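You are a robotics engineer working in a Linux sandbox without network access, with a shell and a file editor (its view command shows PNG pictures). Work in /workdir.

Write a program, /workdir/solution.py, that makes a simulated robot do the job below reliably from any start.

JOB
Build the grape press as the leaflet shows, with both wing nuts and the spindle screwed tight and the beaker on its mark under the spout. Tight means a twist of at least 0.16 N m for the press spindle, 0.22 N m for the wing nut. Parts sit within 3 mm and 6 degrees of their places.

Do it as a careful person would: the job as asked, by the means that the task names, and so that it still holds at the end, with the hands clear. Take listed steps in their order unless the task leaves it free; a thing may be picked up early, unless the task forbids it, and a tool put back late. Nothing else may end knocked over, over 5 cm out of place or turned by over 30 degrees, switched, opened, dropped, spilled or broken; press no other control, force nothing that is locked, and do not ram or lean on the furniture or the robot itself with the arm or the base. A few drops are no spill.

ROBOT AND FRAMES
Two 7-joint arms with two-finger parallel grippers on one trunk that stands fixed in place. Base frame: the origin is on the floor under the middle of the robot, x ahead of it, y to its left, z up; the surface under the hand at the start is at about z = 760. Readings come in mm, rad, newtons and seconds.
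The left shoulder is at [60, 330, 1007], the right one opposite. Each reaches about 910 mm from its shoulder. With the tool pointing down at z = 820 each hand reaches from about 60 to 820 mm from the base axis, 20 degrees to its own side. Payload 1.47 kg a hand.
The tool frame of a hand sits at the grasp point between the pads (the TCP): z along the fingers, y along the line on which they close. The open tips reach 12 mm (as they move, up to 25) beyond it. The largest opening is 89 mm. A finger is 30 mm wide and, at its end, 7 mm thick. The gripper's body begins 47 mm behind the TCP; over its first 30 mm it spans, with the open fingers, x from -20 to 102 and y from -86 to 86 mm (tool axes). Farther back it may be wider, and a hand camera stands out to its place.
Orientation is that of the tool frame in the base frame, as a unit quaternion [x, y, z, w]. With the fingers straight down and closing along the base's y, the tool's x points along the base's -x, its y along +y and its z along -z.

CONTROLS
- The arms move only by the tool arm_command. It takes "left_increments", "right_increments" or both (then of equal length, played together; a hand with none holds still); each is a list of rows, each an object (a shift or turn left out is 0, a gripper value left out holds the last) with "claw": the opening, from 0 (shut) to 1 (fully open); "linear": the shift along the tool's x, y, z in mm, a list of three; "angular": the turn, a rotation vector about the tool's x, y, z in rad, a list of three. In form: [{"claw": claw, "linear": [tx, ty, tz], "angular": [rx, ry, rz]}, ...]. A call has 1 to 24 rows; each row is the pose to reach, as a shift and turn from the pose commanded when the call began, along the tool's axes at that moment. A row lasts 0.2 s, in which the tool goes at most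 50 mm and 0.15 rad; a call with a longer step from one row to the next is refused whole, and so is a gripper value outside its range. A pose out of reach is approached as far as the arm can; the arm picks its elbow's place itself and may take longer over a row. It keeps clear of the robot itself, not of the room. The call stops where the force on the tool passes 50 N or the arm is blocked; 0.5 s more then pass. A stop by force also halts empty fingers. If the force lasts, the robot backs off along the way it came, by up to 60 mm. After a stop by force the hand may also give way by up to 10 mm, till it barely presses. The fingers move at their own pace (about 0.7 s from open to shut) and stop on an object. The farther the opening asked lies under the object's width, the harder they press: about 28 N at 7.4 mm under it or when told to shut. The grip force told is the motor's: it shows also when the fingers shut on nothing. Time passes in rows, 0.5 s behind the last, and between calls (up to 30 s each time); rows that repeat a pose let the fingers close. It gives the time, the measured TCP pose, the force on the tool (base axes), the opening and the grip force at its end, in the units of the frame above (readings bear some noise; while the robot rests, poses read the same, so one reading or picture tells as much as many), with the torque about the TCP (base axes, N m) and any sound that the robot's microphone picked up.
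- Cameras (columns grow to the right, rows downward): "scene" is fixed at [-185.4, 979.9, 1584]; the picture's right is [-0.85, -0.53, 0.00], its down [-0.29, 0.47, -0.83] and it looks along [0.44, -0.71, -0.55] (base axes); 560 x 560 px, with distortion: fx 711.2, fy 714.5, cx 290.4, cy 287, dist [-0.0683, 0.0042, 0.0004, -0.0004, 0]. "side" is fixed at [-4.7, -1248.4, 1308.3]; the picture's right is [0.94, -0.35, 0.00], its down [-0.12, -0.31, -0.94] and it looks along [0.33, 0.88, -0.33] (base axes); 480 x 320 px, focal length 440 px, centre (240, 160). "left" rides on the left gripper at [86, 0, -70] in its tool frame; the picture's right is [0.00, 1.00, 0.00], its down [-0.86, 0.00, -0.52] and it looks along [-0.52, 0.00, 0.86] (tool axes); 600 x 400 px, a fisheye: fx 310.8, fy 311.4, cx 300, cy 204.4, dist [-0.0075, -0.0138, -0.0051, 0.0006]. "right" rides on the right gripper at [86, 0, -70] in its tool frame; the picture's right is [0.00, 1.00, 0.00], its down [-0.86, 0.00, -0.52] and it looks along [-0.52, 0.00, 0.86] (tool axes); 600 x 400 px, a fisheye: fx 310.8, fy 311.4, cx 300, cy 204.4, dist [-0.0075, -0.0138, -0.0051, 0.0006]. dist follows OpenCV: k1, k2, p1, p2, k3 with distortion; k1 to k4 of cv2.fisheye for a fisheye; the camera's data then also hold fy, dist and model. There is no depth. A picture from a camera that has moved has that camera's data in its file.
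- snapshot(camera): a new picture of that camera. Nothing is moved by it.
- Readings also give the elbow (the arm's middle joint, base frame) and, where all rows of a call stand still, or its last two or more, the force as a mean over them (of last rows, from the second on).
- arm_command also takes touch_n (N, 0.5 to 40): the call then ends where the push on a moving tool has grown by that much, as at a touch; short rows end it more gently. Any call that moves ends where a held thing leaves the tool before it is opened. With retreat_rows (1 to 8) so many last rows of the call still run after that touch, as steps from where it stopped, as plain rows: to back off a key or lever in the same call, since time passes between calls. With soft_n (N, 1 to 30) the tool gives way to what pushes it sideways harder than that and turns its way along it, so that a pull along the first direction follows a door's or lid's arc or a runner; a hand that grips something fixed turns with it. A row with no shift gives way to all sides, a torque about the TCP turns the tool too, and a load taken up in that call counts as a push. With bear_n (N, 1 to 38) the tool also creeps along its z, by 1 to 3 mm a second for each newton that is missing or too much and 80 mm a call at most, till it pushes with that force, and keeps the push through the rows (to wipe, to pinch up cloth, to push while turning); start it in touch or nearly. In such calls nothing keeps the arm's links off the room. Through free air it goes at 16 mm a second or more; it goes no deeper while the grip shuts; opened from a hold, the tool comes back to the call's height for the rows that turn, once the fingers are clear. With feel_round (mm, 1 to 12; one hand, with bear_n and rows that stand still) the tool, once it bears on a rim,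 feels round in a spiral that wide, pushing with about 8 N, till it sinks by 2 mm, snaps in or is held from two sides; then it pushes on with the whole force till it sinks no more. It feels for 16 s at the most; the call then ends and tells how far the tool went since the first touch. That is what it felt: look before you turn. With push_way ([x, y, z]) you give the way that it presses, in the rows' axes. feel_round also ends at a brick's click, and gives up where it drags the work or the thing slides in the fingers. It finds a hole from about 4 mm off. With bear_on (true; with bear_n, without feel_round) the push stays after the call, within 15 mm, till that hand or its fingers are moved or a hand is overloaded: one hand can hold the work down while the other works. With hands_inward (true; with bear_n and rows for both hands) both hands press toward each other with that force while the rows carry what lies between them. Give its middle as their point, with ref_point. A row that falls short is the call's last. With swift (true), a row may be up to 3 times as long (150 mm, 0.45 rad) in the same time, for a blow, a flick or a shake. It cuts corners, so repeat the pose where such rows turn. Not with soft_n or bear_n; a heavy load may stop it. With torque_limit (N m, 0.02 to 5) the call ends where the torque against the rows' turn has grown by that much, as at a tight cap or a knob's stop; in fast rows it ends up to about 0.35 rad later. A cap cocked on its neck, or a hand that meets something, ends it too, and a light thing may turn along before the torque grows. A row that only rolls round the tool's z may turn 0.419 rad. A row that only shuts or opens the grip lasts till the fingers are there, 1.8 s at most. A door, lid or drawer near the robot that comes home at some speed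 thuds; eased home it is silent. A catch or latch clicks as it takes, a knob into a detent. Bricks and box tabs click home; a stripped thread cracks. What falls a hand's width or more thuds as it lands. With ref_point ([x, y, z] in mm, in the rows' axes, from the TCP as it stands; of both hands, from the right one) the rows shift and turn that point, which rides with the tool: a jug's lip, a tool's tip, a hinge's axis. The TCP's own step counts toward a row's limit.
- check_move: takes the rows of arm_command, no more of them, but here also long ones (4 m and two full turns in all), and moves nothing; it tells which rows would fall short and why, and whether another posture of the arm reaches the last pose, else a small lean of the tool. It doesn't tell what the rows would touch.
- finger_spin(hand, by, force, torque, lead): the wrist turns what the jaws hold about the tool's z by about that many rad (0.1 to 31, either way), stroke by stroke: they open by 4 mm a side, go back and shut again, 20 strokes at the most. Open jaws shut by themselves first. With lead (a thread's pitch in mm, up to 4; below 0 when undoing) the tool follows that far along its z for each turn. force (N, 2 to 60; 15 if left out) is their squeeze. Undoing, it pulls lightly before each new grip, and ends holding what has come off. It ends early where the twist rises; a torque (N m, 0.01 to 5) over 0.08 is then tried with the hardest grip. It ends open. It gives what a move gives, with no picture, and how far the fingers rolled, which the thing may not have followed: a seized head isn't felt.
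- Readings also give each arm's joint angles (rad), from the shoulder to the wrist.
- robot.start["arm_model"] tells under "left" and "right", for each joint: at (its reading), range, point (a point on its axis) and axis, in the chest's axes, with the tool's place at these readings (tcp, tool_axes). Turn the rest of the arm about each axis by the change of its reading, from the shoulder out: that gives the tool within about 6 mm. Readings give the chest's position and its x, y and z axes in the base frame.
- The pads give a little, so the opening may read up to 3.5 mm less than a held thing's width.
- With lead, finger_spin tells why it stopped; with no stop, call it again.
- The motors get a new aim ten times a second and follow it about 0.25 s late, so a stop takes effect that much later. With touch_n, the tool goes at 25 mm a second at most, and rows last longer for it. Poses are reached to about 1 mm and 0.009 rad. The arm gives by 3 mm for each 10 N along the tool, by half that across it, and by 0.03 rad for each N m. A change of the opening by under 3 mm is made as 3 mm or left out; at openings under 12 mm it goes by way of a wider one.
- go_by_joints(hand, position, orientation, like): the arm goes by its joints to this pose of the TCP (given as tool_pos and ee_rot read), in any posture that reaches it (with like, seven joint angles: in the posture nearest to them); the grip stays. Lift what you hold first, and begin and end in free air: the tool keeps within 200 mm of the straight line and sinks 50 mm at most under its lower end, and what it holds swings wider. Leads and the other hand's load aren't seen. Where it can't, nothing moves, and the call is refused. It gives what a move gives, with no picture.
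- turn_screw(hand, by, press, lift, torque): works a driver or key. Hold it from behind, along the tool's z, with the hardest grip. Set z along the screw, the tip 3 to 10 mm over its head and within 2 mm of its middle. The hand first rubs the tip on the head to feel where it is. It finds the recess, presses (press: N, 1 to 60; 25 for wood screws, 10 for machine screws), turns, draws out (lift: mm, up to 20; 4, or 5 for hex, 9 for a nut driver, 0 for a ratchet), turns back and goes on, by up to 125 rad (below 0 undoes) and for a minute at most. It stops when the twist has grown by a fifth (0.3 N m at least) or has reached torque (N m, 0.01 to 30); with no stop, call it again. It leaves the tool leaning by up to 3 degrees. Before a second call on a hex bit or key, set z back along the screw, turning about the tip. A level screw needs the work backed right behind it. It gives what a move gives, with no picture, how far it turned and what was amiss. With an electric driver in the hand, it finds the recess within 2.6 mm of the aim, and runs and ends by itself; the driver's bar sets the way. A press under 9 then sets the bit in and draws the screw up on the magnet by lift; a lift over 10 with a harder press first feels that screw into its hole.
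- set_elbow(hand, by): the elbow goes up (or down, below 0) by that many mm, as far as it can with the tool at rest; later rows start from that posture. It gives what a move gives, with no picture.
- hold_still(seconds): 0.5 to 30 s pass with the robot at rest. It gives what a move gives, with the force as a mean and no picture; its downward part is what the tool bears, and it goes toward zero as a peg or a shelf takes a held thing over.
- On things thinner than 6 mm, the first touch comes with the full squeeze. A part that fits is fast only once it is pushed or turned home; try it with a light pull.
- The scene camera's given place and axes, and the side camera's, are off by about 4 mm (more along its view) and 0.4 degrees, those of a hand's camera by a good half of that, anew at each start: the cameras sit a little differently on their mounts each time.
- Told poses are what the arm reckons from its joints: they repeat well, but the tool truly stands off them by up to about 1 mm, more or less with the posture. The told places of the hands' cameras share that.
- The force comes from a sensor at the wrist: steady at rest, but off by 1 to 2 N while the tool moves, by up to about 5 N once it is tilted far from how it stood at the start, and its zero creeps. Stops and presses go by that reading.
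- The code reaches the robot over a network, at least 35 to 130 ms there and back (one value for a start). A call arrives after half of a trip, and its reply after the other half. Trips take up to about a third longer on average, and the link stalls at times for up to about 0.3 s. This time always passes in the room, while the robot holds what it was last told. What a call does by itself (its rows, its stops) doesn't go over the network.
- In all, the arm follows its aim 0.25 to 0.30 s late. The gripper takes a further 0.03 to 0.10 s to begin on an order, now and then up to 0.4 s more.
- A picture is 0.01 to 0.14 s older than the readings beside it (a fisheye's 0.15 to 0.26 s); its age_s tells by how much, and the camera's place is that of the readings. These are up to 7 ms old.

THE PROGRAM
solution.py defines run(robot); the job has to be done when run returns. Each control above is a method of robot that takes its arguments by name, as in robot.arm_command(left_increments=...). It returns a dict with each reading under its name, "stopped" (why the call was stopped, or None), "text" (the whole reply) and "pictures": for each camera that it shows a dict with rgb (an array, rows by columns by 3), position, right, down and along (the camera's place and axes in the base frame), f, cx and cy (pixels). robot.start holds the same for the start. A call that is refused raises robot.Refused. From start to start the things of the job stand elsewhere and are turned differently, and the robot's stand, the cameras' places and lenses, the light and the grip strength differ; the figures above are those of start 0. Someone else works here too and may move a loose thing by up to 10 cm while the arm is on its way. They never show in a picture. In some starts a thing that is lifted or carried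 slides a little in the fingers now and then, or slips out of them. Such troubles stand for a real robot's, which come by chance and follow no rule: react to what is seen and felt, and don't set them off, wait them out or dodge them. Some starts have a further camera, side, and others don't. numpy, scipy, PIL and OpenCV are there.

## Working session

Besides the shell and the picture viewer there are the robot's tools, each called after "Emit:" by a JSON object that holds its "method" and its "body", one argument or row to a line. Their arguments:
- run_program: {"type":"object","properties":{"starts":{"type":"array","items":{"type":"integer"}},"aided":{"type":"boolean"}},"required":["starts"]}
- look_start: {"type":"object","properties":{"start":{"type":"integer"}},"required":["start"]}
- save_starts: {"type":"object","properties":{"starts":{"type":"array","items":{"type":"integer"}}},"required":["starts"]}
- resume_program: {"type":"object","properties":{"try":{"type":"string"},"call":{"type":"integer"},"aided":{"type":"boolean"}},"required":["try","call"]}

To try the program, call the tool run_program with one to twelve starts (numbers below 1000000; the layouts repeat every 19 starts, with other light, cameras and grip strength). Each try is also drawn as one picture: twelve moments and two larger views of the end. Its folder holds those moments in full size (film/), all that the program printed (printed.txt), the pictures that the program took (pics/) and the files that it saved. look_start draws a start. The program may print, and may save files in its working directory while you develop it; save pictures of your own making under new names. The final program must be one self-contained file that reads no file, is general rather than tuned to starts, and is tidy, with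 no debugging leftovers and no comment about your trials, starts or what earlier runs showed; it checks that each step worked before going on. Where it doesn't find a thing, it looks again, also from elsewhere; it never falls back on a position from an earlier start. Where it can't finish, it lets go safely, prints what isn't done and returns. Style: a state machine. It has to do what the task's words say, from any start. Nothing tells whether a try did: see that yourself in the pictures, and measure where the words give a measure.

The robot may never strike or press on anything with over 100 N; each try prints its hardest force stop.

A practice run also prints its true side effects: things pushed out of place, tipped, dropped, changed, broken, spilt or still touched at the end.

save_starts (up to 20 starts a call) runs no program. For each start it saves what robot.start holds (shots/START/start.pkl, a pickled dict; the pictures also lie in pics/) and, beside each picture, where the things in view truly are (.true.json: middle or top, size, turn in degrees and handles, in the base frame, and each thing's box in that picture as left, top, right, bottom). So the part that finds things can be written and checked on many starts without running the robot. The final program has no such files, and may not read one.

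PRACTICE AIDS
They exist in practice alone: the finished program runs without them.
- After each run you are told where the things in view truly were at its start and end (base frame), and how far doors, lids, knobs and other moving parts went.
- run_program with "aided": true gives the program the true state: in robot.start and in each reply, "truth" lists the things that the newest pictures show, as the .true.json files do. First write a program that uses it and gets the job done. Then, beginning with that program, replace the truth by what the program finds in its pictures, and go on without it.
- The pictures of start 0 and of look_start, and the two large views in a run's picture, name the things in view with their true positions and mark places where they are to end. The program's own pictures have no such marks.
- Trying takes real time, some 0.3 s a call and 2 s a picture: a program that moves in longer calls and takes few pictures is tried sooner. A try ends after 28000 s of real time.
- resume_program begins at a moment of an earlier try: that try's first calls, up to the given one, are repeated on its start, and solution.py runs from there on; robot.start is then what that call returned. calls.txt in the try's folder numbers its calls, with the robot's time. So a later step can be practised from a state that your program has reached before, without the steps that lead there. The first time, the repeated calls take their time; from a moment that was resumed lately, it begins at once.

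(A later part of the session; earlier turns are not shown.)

```bash
cd /workdir; cat src/f_scene.py src/c_spot.py
```

```text
# ---------------------------------------------------------------- what stands where

class Thing:
    """A thing whose pose is known. A part that is in its place has a seat: that pose on the press."""

    def __init__(self, kind, T):
        self.kind, self.seat = kind, None
        self.move(T)

    def move(self, T):
        self.T, self.bodies, self.centre = T, self.kind.shape.bodies(T), apply(T, self.kind.middle)


class Scene:
    def __init__(self, shoulders):
        self.things = []
        self.fixtures = [block(-500, 1500, -1500, 1500, TABLE - 100, TABLE)]
        self.fixtures += [drum(75, TABLE, 1080).at(pose((*shoulder[:2], 0))) for shoulder in shoulders]

    def loose(self, kind):
        return [thing for thing in self.things if thing.kind is kind and thing.seat is None]

    def one(self, kind):
        return next(iter(self.loose(kind)), None)

    def note(self, kind, T):
        self.things.append(Thing(kind, T))
        return self.things[-1]

    def is_new(self, kind, T):
        return all(math.dist(apply(T, kind.middle), other.centre) > 12 for other in self.things if other.kind is kind)

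    def bodies(self, *but):
        return [body for thing in self.things if thing not in but for body in thing.bodies]

    def fences(self):
        """What lies beyond the trays isn't known, so the hands keep high there."""
        if not self.one(LEAFLET):
            return [block(150, 1500, -1500, 1500, TABLE, 1030)]
        if not self.one(RACK):
            return [block(-300, 900, 150, 1200, TABLE, 900).at(self.one(PRESS).T)]
        return [fence.at(self.one(RACK).T) for fence in (block(-100, 900, 215, 900, TABLE, 930),
                                                         block(185, 900, 85, 900, TABLE, 810))]

    def table_edge(self):
        """A wall along the table's front edge, a little before the trays."""
        return block(-400, -175, -1500, 1500, TABLE, 900).at(self.one(MAT).T)

    def room(self, *but, fenced=True):
        return Room(self.fixtures + self.bodies(*but) + (self.fences() if fenced else []))

    def unexplained(self, view):
        """A picture without the edges of the things that are known."""
        points, pieces = [], []
        for thing in self.things:
            rows = thing.kind.shape.seen_from(apply(inv(thing.T), view.pose[:3, 3]))
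            rows = rows[view.shows(apply(thing.T, rows[:, :3]), self.bodies(thing))]
            points.append(apply(thing.T, rows[:, :3]))
            pieces.append(rows[:, 3:6] @ thing.T[:3, :3].T * thing.kind.shape.step)
        return view.besides(np.vstack(points), np.vstack(pieces))

    def settled(self, kind, fit):
        """A part's fit, set level on the ground if the pictures allow that; None if it floats or sinks in."""
        room, fit = self.room(fenced=False), by_lugs(kind, fit) if kind.lugs else fit
        ceiling = apply(fit.T, kind.corners)[:, 2].max() + 10
        if tilt_of(fit.T) < 0.15:
            T = flat(*apply(fit.T, kind.middle)[:2], 0, yaw_of(fit.T))
            ground = room.ground(apply(T, kind.corners * 0.8)[:, :2], ceiling)
            T[2, 3] = np.percentile(ground, 80) - kind.corners[:, 2].min()
            if abs(T[2, 3] - fit.T[2, 3]) < 12:
                level = Fit(kind.shape, T, fit.views, LEVEL, blockers=fit.blockers).run(5, 4, 3, 2)
                if level.match > fit.match - 0.13:
                    return level
        middle = np.array([[*apply(fit.T, kind.middle), 0]])
        if abs(room.clearance(placed(kind.balls, fit.T), 9) - 0.5) > 6 or room.clearance(middle, 2) < 2:
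            return None
        corners = apply(fit.T, kind.corners)
        gaps = corners[:, 2] - room.ground(corners[:, :2], ceiling)
        gap = gaps[gaps > -2.5].min(initial=9)
        if gap < 2.5:
            give = (3, 3, 0.15, 0.1, 0.1, 0.1)
            return Fit(kind.shape, shifted(fit.T, -gap * EZ), fit.views, give, blockers=fit.blockers).run(2, 2)
        return fit

    def places(self, centre, half, step, heights):
        """Points at some heights over whatever a part may lie on, in the square round a place."""
        xy, room = centre[:2] + grid(span(half, step), span(half, step)), self.room(fenced=False)
        xy = xy[self.one(LEAFLET).bodies[0].distance(np.column_stack([xy, np.full(len(xy), BOARD)])) > 1]
        floors = np.unique(np.vstack([np.column_stack([xy, room.ground(xy, ceiling)])
                                      for ceiling in (800, 900, np.inf)]), axis=0)
        return np.vstack([floors + EZ * height for height in heights])

    def search(self, kind, views, centre, half, wanted=1, count=5):
        """Looks in the square round a place for things of a kind that lie as usual. Notes and gives them."""
        if kind.level:
            places = np.array([*centre[:2], TABLE + kind.height]) + grid(span(half, 12), span(half, 12), [0])
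        else:
            places = self.places(centre, half, 5, [kind.height])
        found = []
        for fit in self.telling(kind, guess(kind, views, places, count, self.bodies())):
            if len(found) < wanted and (fit := fit if kind.level else self.settled(kind, fit)):
                found.append(self.note(kind, fit.T))
        return found

    def search_closely(self, kind, views, centre, half):
        """The fit of a part that is not yet known and may lie any way round in the square about a place; or None."""
        views, blockers = [self.unexplained(view) for view in views], self.bodies()
        thinnest = np.abs(kind.corners - kind.middle).max(0).min()
        heights = np.arange(min(thinnest, 20), min(kind.radius + 10, 70), 5 * kind.coarse)
        fits = guess(kind, views, self.places(centre, half, 5, [kind.height]), 5, blockers)
        fits += comb(kind, views, self.places(centre, half, 2.8 * kind.coarse, heights), blockers)
        return next(self.telling(kind, fits), None)

    def telling(self, kind, fits):
        """Those of some fits that show a new thing, the clearest first."""
        for fit in sorted(fits, key=lambda fit: -fit.evidence):
            if kind.shown_by(fit) and self.is_new(kind, fit.T):
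                yield fit

    def review(self, views):
        """Follows the trays and the loose parts that some pictures show. Forgets and gives those that are gone."""
        parts = [thing for thing in self.things if thing.seat is None and not thing.kind.level]
        for tray in (self.one(RACK), self.one(MAT)):
            fit = self.refit(tray, views, LEVEL, 5, 4, 3, 2)
            if fit.length > 1500 and fit.match < 0.55:
                fit = best([fit, *spot(tray.kind, views, tray.centre, tray.kind.usual @ tray.T[:3, :3], fit.blockers)])
            change = fit.T @ inv(tray.T)
            if fit.length > 1500 and fit.match > 0.6 and np.dot(apart(fit.T, tray.T), (1, 100)) > 3:
                board = tray.bodies[0]
                riders = [part for part in parts if board.distance(np.array([*part.centre[:2], BOARD - 5])) < 0]
                for thing in (tray, *riders):
                    thing.move(change @ thing.T)
        fits = [self.refit(part, views, (1.5, 1.5, 0.5, 0.01, 0.01, 0.05), 4, 3, 2) for part in parts]
        gone = [part for part, fit in zip(parts, fits) if fit.length > 5 * part.kind.radius and fit.match < 0.47]
        self.things = [thing for thing in self.things if thing not in gone]
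        return gone

    def refit(self, thing, views, give, *reaches, **options):
        return Fit(thing.kind.shape, thing.T, views, give, blockers=self.bodies(thing), **options).run(*reaches)

    def recognise(self, kind, views, poses, give, *but):
        """The best fit of a part from some likely poses; the things in but don't hide it."""
        blockers = self.bodies(*but)
        return best(Fit(kind.shape, T, views, give, blockers=blockers).run(*reaches)
                    for T in poses for reaches in ((3, 2, 2), (6, 4, 3, 2, 2)))

    def assembly(self, *but):
        """The shape of the press with the parts that are in their places."""
        shape = Shape(PRESS.shape.step).join(PRESS.shape)
        for thing in self.things:
            if thing.seat is not None and thing not in but:
                shape.join(thing.kind.rough, thing.seat)
        return shape

    def move_press(self, T):
        self.one(PRESS).move(T)
        for thing in self.things:
            if thing.seat is not None:
                thing.move(T @ thing.seat)

    def fit_press(self, views, T, give, *but, **options):
        """Fits the press as it stands; the things in but only hide it."""
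        hiding = [thing for thing in self.things if thing.kind is not PRESS and (thing.seat is None or thing in but)]
        fit = Fit(self.assembly(*but), T, views, (give, give, 0.4, 1e-3, 1e-3, give / 100),
                  blockers=[body for thing in hiding for body in thing.bodies], **options)
        return fit.run(*range(2 * give + 2, 1, -1), 1.5)

    def search_press(self, views, *but):
        """The best fit of the press, with what is built on it, where it stood or up to 12 cm from there."""
        press, built = self.one(PRESS), copy.copy(PRESS)
        fits = [self.fit_press(views, press.T, 5, *but)]
        built.shape = built.rough = self.assembly(*but)
        for aside in grid(span(80, 80), span(80, 80), [0]) if fits[0].match < 0.6 else ():
            for fit in spot(built, views, press.centre + aside, PRESS.usual @ press.T[:3, :3]):
                fits.append(self.fit_press(views, fit.T, 5, *but))
        return best(fits)

    def find_staves(self, views):
        """Notes a stave at each place in the rails that isn't seen to be empty."""
        rack = self.one(RACK).T
        poses = [rack @ pose((x, y, BOARD)) for x in RAILS for y in span(104, 52)]
        for stave in [self.note(STAVE, T) for T in poses if self.is_new(STAVE, T)]:
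            fit = self.refit(stave, views, (1, 4, 0.3, 1e-3, 1e-3, 1e-3), 6, 4, 3, 2)
            stave.move(fit.T)
            if fit.evidence < -25:
                self.things.remove(stave)


# ---------------------------------------------------------------- spotting

def hints(kind, views, places, count, blockers=()):
    """The places whose colour and clutter speak most for a thing of this kind."""
    total, seen = np.zeros((len(places), len(kind.probes))), np.zeros(len(places))
    for view in views:
        image = view.tint(kind.tint) * view.corners() if kind.busy else view.tint(kind.tint)
        shown = view.shows(places, blockers)
        inside = view.read(image, view.project(places[shown, None, None] + kind.probes)).mean(2)
        outside = view.read(image, view.project(places[shown, None] + kind.halo)).mean(1, keepdims=True)
        total[shown] += np.sqrt(inside) * (1 - 0.7 * outside)
        seen += shown
    merit, chosen = total.max(1) / (seen + 0.5), []
    while len(chosen) < count and merit.max(initial=0) > 0.1:
        chosen.append(places[merit.argmax()])
        merit[np.linalg.norm(places - chosen[-1], axis=1) < max(20, 0.25 * kind.radius)] = 0
    return chosen


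def peaks(kind, views, centre, rotations, shifts, count, coarse=1.0):
    """The scores and poses at which a thing, its middle shifted from a centre, lies best on the pictures' edges."""
    pixel = min(np.linalg.norm(v.pose[:3, 3] - centre) / v.focal[0] for v in views)
    blur = coarse * float(np.clip(round(1.8 / pixel), 2, 3))
    scores = sweep(kind.rough, kind.middle, views, centre, rotations, shifts, blur)
    found, least = [], 0.6 * scores.max()
    while len(found) < count and scores.max() > least:
        k, i = np.unravel_index(scores.argmax(), scores.shape)
        found.append((scores[k, i], pose(centre + shifts[i] - rotations[k] @ kind.middle, rotations[k])))
        alike = np.einsum('nij,ij->n', rotations, rotations[k]) > 1 + 2 * math.cos(0.45)
        alike |= kind.turned & (rotations[:, :, 2] @ rotations[k, :, 2] > math.cos(0.6))
        scores[np.ix_(alike, (np.abs(shifts - shifts[i]) / coarse < (10, 10, 5)).all(1))] = -np.inf
    return found


def spot(kind, views, centre, rotations, blockers=()):
    """Fits of a thing whose middle is near a place."""
    views = [view for view in views if view.within(view.project(centre))]
    half, rise, tries, give = (42, 0, 1, LEVEL) if kind.level else (15, 9, 3, LOOSE)
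    shifts = grid(span(half, 3), span(half, 3), span(rise, 4.5))
    return [Fit(kind.shape, T, views, give, blockers=blockers).run(5, 4, 3, 2)
            for _, T in (peaks(kind, views, centre, rotations, shifts, tries) if views else ())]


def guess(kind, views, places, count, blockers):
    """Fits of a thing that lies as usual, at the most promising of some places."""
    return [fit for place in hints(kind, views, places, count, blockers)
            for fit in spot(kind, views, place, kind.usual, blockers)]


def comb(kind, views, places, blockers):
    """Fits of a part that may lie any way round, with its middle at any of some places."""
    starts, cells = [], np.floor(places / (60, 60, 120) - (0, 0, 0.3)) @ (1, 1e3, 1e6)
    for cell in np.unique(cells):
        here = places[cells == cell]
        centre = here.mean(0)
        if len(seeing := [view for view in views if view.within(view.project(centre))]) > 1:
            found = peaks(kind, seeing, centre, kind.unusual, here - centre, 3, kind.coarse)
            starts += [(*peak, seeing) for peak in found]
    starts.sort(key=lambda start: -start[0])
    over = pose(kind.middle) @ turn(EX * math.pi) @ pose(-kind.middle)
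    fits = [Fit(kind.shape, T @ flip, seeing, blockers=blockers).run(*range(round(4 * kind.coarse), 1, -1))
            for flip, count in ((np.eye(4), 30), (over, 6)) for _, T, seeing in starts[:count]]
    return [by_lugs(kind, fit) for fit in fits] if kind.lugs else fits


def by_lugs(kind, fit):
    """A round part's fit, turned about its axis to where its lugs show best."""
    turns, origin = fit.T[:3, :3] @ rotations_about_z(math.pi / 2, 0.03), fit.T[:3, 3]
    scores = sweep(kind.lugs, np.zeros(3), fit.views, origin, turns, np.zeros((1, 3)), 2)
    return Fit(kind.shape, pose(origin, turns[scores.argmax()]), fit.views, blockers=fit.blockers).run(3, 2)


def best(fits):
    return max(fits, key=lambda fit: fit.match)


def fit_in_hand(kind, hold, view):
    """The fit of a held part: where it was gripped or slid straight down, unless it has clearly swung."""
    _, closing, along = view.tool[:3, :3].T
    down = unit(closing * closing[2] - EZ + 0.01 * along)
    axes, pivot = np.column_stack([np.cross(closing, down), closing, down]), apply(view.tool, 12 * EZ)

    def fit(aside, slide, swing, give, *reaches):
        T = nudged(view.tool @ hold, np.concatenate([axes @ (aside, 0, slide), closing * swing]), pivot)
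        return Fit(kind.shape, T, [view], give, axes, pivot=apply(inv(T), pivot)).run(*reaches)
    firm, *slid = [fit(0, slide, 0, (0.6, 0.4, 1, 0.012, 0.02, 0.012), 4, 3, 2, 2) for slide in range(0, 18, 3)]
    swung = [fit(*moved, (4, 0.5, 4, 0.03, 0.15, 0.03), 6, 4, 3, 2)
             for moved in grid((-4, 0, 4), (0, 5), span(0.3, 0.15))]
    return max((firm.match, firm), (best(slid).match - 0.025, best(slid)), (best(swung).match - 0.12, best(swung)),
               key=lambda pair: pair[0])[1]
```

```bash
cd /workdir; cat src/c_kit.py; cat src/e_arm.py
```

```text
# ---------------------------------------------------------------- the kit

PLATE = 834.0
SHOULDER = 932.0
ROD_TOP = 964.0
SLOT_RADIUS = 56.1
RAILS = (-125.4, -70.4)
BLOCK = np.array([100.0, -55.0, 810.0])
MARK = np.array([-118.1, 0.0, 771.9])


def slot_frame(k):
    return turn(EZ * k * math.pi / 5) @ pose((SLOT_RADIUS, 0, 0))


def press_shape(step, whole=True):
    """The press base, about the middle of its pan, with x pointing away from the spout."""
    s = Shape(step)
    for k in range(10):
        s.join(Shape(step).outline(np.array([(-4.7, -14.4, PLATE), (4.7, -14.4, PLATE),
                                             (4.7, 14.4, PLATE), (-4.7, 14.4, PLATE)])), slot_frame(k))
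    s.rim(70, PLATE).rim(86, 828.5).fill(drum(70, 815, PLATE, n=24), drum(86, 810, 828, n=32), drum(55, BOARD, 810))
    s.box(-150, 90, -118, 118, TABLE, BOARD, foot=False)
    s.fill(block(-148, 88, -116, 116, TABLE, MARK[2]), block(-107, -80, -10, 10, 814, 823))
    for y in (-1, 1):
        s.line((-107, 10 * y, 823), (-88, 10 * y, 823))
        if whole:
            s.cylinder(7, BOARD, SHOULDER, (0, 100 * y, 0), (False, True))
            s.cylinder(4, SHOULDER, ROD_TOP, (0, 100 * y, 0), (False, True))
    if whole:
        s.rim(24.1, 0, 1, 0, MARK).rim(27.3, 0, 1, 0, MARK)
    return s


def stave_shape(step):
    return Shape(step).stack((2.7, 12.2, 0), (4.5, 14, 3), (4.5, 14, 73), (2.7, 12.2, 76))


def band(shape, inner, outer, z0, z1):
    """Fills a ring's wall with short straight pieces."""
    for k in range(16):
        ends = [(r * math.cos(a), r * math.sin(a), z) for r in (inner / math.cos(0.2), outer)
                for a in (-math.pi / 16, math.pi / 16) for z in (z0, z1)]
        shape.fill(Solid(ends).at(turn(EZ * k * math.pi / 8)))
    return shape


def lugs_shape(step, height):
    return Shape(step).box(66, 87.5, -3.5, 3.5, 0, height).box(-87.5, -66, -3.5, 3.5, 0, height)


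def hoop_shape(step):
    s = lugs_shape(step, 16).rim(67, 16).rim(63.5, 16, 1, -1).rim(67, 0, -1).rim(63.5, 0, -1, -1)
    return band(s, 63, 67, 0, 16)


def ring_shape(step):
    s = lugs_shape(step, 14).rim(67, 19).rim(53.5, 19, 1, -1).rim(67, 0, -1).rim(63.5, 0, -1, -1)
    return band(band(s, 63, 67, 0, 16), 53.5, 67, 16, 19)


def plunger_shape(step):
    return Shape(step).cylinder(48.5, 0, 13).cylinder(12, 13, 75.5, ends=(False, True))


def yoke_shape(step):
    s = Shape(step).box(-15, 15, -114, 114, 0, 18)
    for y, radius in ((-100, 4.5), (0, 6.4), (100, 4.5)):
        s.rim(radius, 18, 1, 0, (0, y, 0)).rim(radius, 0, -1, 0, (0, y, 0))
    return s


def nut_shape(step):
    s = Shape(step).wall(8.8, 0, 13.2, 8, n=24).rim(8.8, 0, -1).rim(8, 13.2).rim(3.8, 13.2, 1, 0).rim(5.5, 0, -1, 0)
    for side in (0, math.pi):
        s.prism([(7.6, 2.1), (18, 8.1), (20, 20.1), (11.9, 22.2), (6.2, 10.9)], -2, 2,
                turn(EZ * side) @ turn(EX * math.pi / 2))
    return s.fill(drum(8.8, 0, 13.2, 8))


def spindle_shape(step):
    """The spindle, about the underside of its six-lobed knob."""
    s = Shape(step).wall(2, -56, -52, 4.4).cylinder(4.4, -52, -31, ends=(False, False))
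    s.cylinder(5.2, -31, -18, ends=(False, False)).cylinder(10.7, -18, 0, ends=(True, False))
    n = 6 * round(26 / step)
    edge = circle(1, 0, n) * (23.8 + 1.7 * np.cos(12 * math.pi * np.arange(n) / n))[:, None]
    way = np.roll(edge, -1, 0) - np.roll(edge, 1, 0)
    normal = unit(np.cross(way, EZ))
    s.add(edge, way, -EZ, normal).add(edge + 12 * EZ, way, EZ, normal)
    lobes = np.linalg.norm(edge, axis=1) > 24
    for z in np.arange(step / 2, 12, step):
        s.add((edge + z * EZ)[lobes], EZ, *[(normal + np.roll(normal, k, 0))[lobes] for k in (1, -1)], smooth=True)
    return s.fill(drum(25.8, -3.8, 12))


def tray_shape(step):
    return Shape(step).box(-155, 155, -135, 135, TABLE, BOARD, foot=False)


def rack_shape(step):
    """The tray with the rails for the staves and the block for the spindle."""
    s = tray_shape(step).box(80, 120, -75, -35, BOARD, BLOCK[2], foot=False).rim(6.4, 0, 1, 0, BLOCK)
    for x in RAILS:
        s.box(x - 11, x - 5, -125, 125, BOARD, 785, foot=False).box(x + 5, x + 11, -125, 125, BOARD, 785, foot=False)
    return s


def mat_shape(step):
    """The tray with the mat for the small parts."""
    return tray_shape(step).box(-140, 140, -126, -76, BOARD, 772, foot=False)


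def leaflet_shape(step):
    face = np.array([(0, -210, TABLE), (0, 210, TABLE), (151, 210, 1022), (151, -210, 1022)])
    return Shape(step).outline(face).fill(Solid([*face, (280, -210, TABLE), (280, 210, TABLE)]))


def beaker_shape(step):
    s = Shape(step).wall(24, 5.7, 36).rim(21, 0, -1).rim(24.1, 36)
    if step < 3:
        s.rim(22, 36, 1, -1).rim(21.8, 4.5, 1, 0)
    radial = circle(1, 0, round(150 / step))
    s.add(radial * 24 + 5.7 * EZ, np.cross(EZ, radial), radial - 0.5 * EZ, radial, smooth=True)
    return band(s.fill(drum(21, 0, 4.4, 23.4)), 22, 24, 4.4, 36)


def lying(axes, spins, period):
    """Rotations that point a part's z along each axis, spun about it in so many steps of a period."""
    out = []
    for axis in axes:
        base = frame((0, 0, 0), axis, np.cross(EZ, axis) if abs(axis[2]) < 0.999 else EX)[:3, :3]
        out += [base @ rot(EZ * period * k / spins) for k in range(spins)]
    return np.array(out)


def rolled(axes, spins):
    """Rotations that point a bar's y along half of some axes, rolled about it in steps of a quarter turn."""
    return lying([axis for axis in axes if axis[1] >= 0], spins, spins * math.pi / 2) @ rot(EX * math.pi / 2)


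def directions(step, low=-90, high=90):
    """Directions about step degrees apart, between two elevations."""
    out = []
    for up in np.radians(np.arange(high, low - 1, -step)):
        out += list(circle(math.cos(up), math.sin(up), max(1, round(360 * math.cos(up) / step))))
    return out


def rotations_about_z(half, step):
    return np.array([rot(EZ * a) for a in span(half, step)])


def streaks(length, z):
    """Level rows of probes in many directions."""
    return np.array([np.outer(span(length, length / 4), way) + EZ * z for way in circle(1, 0, 36)[:18]])


class Kind:
    """A sort of thing: its shape, how to spot it and the ways it may lie.

    Where its middle lies at height over the ground, one set of probes round that middle shows
    its tint and the halo doesn't. usual and unusual are rotations in which to look for it, and sure
    is the share of its edges that has to be found. It may be busy (full of corners), level (always
    upright on the table) or turned (round about its z). weight is in N; play is how far apart
    the tries lie when it misses its hole.
    """

    def __init__(self, name, build, step, middle, height, tint, probes, halo, usual, unusual=None,
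                 busy=False, sure=0.55, level=False, weight=0.3, play=1.7, lugs=None, turned=False):
        self.name, self.shape, self.rough = name, build(step), build(2 * step)
        self.middle, self.height = np.array(middle, float), height
        self.tint, self.probes, self.halo = tint, probes.reshape(-1, *probes.shape[-2:]), halo
        self.usual, self.unusual = usual, usual if unusual is None else unusual
        self.busy, self.sure, self.level, self.lugs, self.turned = busy, sure, level, lugs, turned
        self.weight, self.play = weight, play
        self.corners = np.vstack([s.corners for s in self.shape.solids])
        self.radius = np.linalg.norm(self.corners - self.middle, axis=1).max()
        self.coarse = np.clip(self.radius / 30, 1.3, 2.4)

    def shown_by(self, fit):
        """Whether a fit found enough of the edges, and in more than one picture."""
        return fit.match > self.sure and fit.evidence > 2 * min(self.radius, 35) and len(fit.views) > 1

    def balls(self):
        return np.vstack([skin(solid, 4 * self.shape.step) for solid in self.shape.solids])


UPRIGHT = [EZ]
TRAY_AREA, TRAY_HALO = grid(span(140, 35), span(120, 30), [0]), circle(1, 0, 4) * (175, 150, 0)
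PRESS = Kind('press base', press_shape, 4, (0, 0, PLATE), PLATE - TABLE, 'red', circle(35, 0, 8), circle(110, 0, 8),
             rotations_about_z(0.5, 0.06), lying(UPRIGHT, 90, 2 * math.pi), level=True)
RACK = Kind('rack tray', rack_shape, 5, (0, 0, BOARD), 10, 'warm', TRAY_AREA, TRAY_HALO,
            rotations_about_z(0.2, 0.04), level=True)
MAT = Kind('mat tray', mat_shape, 5, (0, 0, BOARD), 10, 'warm', TRAY_AREA, TRAY_HALO,
           rotations_about_z(0.2, 0.04), level=True)
LEAFLET = Kind('leaflet', leaflet_shape, 5, (75.5, 0, 891), 131, 'white',
               np.array([(75 * u, y, 131 * u) for u in span(0.9, 0.3) for y in span(200, 40)]),
               np.array([(-85, -100, -131), (-85, 100, -131), (-40, -230, -70), (-40, 230, -70)]),
               rotations_about_z(0.3, 0.03), level=True)
STAVE = Kind('stave', stave_shape, 2, (0, 0, 38), 6, 'warm', streaks(30, 3), circle(50, 0, 8),
             lying(directions(9, 0, 0)[:20], 2, math.pi), lying(directions(11, 0), 8, math.pi), busy=True)
HOOP = Kind('lower hoop', hoop_shape, 3, (0, 0, 8), 8, 'black', circle(65.5, 6, 20), circle(40, 0, 8),
            lying(UPRIGHT, 30, math.pi), lying(directions(9, 18), 1, math.pi), weight=2, lugs=lugs_shape(2, 16))
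RING = Kind('top ring', ring_shape, 3, (0, 0, 10), 10, 'grey', circle(60, 8, 20), circle(35, 0, 8),
            lying(UPRIGHT, 30, math.pi), lying(directions(9, 18), 1, math.pi), weight=2, lugs=lugs_shape(2, 14))
PLUNGER = Kind('plunger', plunger_shape, 3, (0, 0, 45), 45, 'grey', circle(6, 29, 4), circle(26, 29, 8),
               lying(UPRIGHT, 1, math.pi), lying(directions(10, -40), 1, math.pi), weight=3, turned=True)
YOKE = Kind('yoke', yoke_shape, 3, (0, 0, 9), 9, 'red', streaks(112, 8), circle(135, 0, 8),
            lying(UPRIGHT, 60, math.pi), rolled(directions(4, -20, 20), 2), sure=0.68, weight=4)
NUT = Kind('wing nut', nut_shape, 1.5, (0, 0, 9), 9, 'warm', circle(5, 0, 4), circle(32, 0, 8),
           lying(directions(15), 12, math.pi), busy=True, sure=0.5)
SPINDLE = Kind('spindle', spindle_shape, 1.5, (0, 0, 4), 23, 'black', circle(9, 4, 8), circle(45, 0, 8),
               lying(directions(9, 0, 54), 2, math.pi / 3), lying(directions(10), 2, math.pi / 3),
               sure=0.5, weight=1.6, play=4.5, turned=True)
BEAKER = Kind('beaker', beaker_shape, 2, (0, 0, 18), 20, 'enamel', circle(15, 12, 12), circle(42, 8, 8),
              lying(directions(9, 45), 1, math.pi), lying(directions(10), 1, math.pi), sure=0.52, turned=True)


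# ---------------------------------------------------------------- moving

OPEN = 89.0


class Trouble(Exception):
    """A step did not work; the state machine decides what to do about it."""


class Arm:
    def __init__(self, robot, name):
        self.robot, self.name = robot, name
        chest = pose(robot.start['chest position'], np.array(robot.start['chest axes']).T)
        self.chain = Chain(robot.start['arm_model'][name], chest)
        self.camera = Camera()
        self.take(robot.start, True)

    def take(self, reply, lost_aim=False):
        """Takes in the readings of a reply."""
        def get(key):
            return np.array(reply[f'{self.name}_{key}'], float)
        self.T = pose(get('tool_pos'), Rotation.from_quat(get('ee_rot')).as_matrix())
        self.q, self.force, self.moment = get('joint angles'), get('force'), get('moment')
        self.gap, self.stopped = float(get('finger_gap')), reply['stopped']
        if lost_aim or apart(self.T, self.aim)[0] > 8:
            self.aim = self.T

    @property
    def roll(self):
        return self.chain.roll(self.q)

    def play(self, poses, gap=None, **options):
        """Goes through tool poses, one a row. Tells whether it came to the end without a stop."""
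        for first in range(0, len(poses), 24):
            rows, back, way = [], inv(self.aim), [self.aim, *poses[first:first + 24]]
            for T in way[1:]:
                rows.append({'linear': (back @ T)[:3, 3].tolist(), 'angular': rotvec(back @ T).tolist()})
                if gap is not None:
                    rows[-1]['claw'] = min(1.0, max(0.0, gap / OPEN))
            reply = self.robot.arm_command(**{f'{self.name}_increments': rows}, **options)
            self.aim = way[-1]
            self.take(reply)
            if self.stopped:
                self.aim = self.T if 'torque_limit' in options else self.nearest_on(way)
                return False
        return True

    def nearest_on(self, way):
        """Where the commanded pose lies after a stop: on the way, as far along as the tool got."""
        def off(T):
            far, angle = apart(T, self.T)
            return far + 60 * angle
        rows = sorted(zip(way, way[1:]), key=lambda ends: off(ends[0]) + off(ends[1]) - apart(*ends)[0])
        best = min((between(*ends, share) for ends in rows[:2] for share in np.linspace(0, 1, 31)), key=off)
        return best if off(best) < 5 else self.T

    def glide(self, *targets, gap=None, pace=30.0, rest=0, **options):
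        """Goes along straight lines, pace mm a row."""
        poses, start = [], self.aim
        for T in targets:
            far, angle = apart(start, T)
            n = math.ceil(max(far / pace, angle / min(0.12, pace / 150), 1e-6))
            poses += [between(start, T, (i + 1) / n) for i in range(n)]
            start = T
        return self.play(poses + [start] * rest, gap, **options)

    def shift(self, by, **options):
        return self.glide(shifted(self.aim, by), **options)

    def feel(self, target, force, slow=8.0):
        """Goes to a pose, the last stretch slowly, or up to a touch. Tells whether the way was free."""
        far = max(apart(self.aim, target)[0], 0.1)
        shares = [*np.arange(20, far - slow, 20) / far, *np.arange(max(far - slow, 1), far, 2) / far, 1]
        return self.play([between(self.aim, target, share) for share in shares], touch_n=force)

    def trim(self):
        """Takes up what the tool lacks of its aim."""
        target, (far, angle) = self.aim, apart(self.T, self.aim)
        if far > 0.35 or angle > 0.004:
            self.aim = self.T
            self.glide(target)

    def jaws(self, gap):
        return self.play([self.aim], gap)

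    def swing(self, q, T=None, splits=2):
        """Goes by the joints to a posture; in halves, and at last in rows, where the robot sees no way."""
        T = self.chain.pose(q) if T is None else T
        try:
            reply = self.robot.go_by_joints(hand=self.name, position=T[:3, 3].tolist(), like=q.tolist(),
                                            orientation=Rotation.from_matrix(T[:3, :3]).as_quat().tolist())
        except self.robot.Refused:
            if not splits:
                return self.glide(T)
            return self.swing((self.q + q) / 2, None, splits - 1) and self.swing(q, T, splits - 1)
        self.aim = T
        self.take(reply)
        return not self.stopped

    def rest(self, seconds=0.5):
        self.take(self.robot.hold_still(seconds=seconds))

    def look(self):
        self.rest()
        picture = self.robot.snapshot(camera=self.name)['pictures'][self.name]
        told = frame(picture['position'], picture['along'], picture['right']) @ inv(MOUNT)
        return View(picture, self.camera, pose(self.T[:3, 3], told[:3, :3]), self.gap)
```

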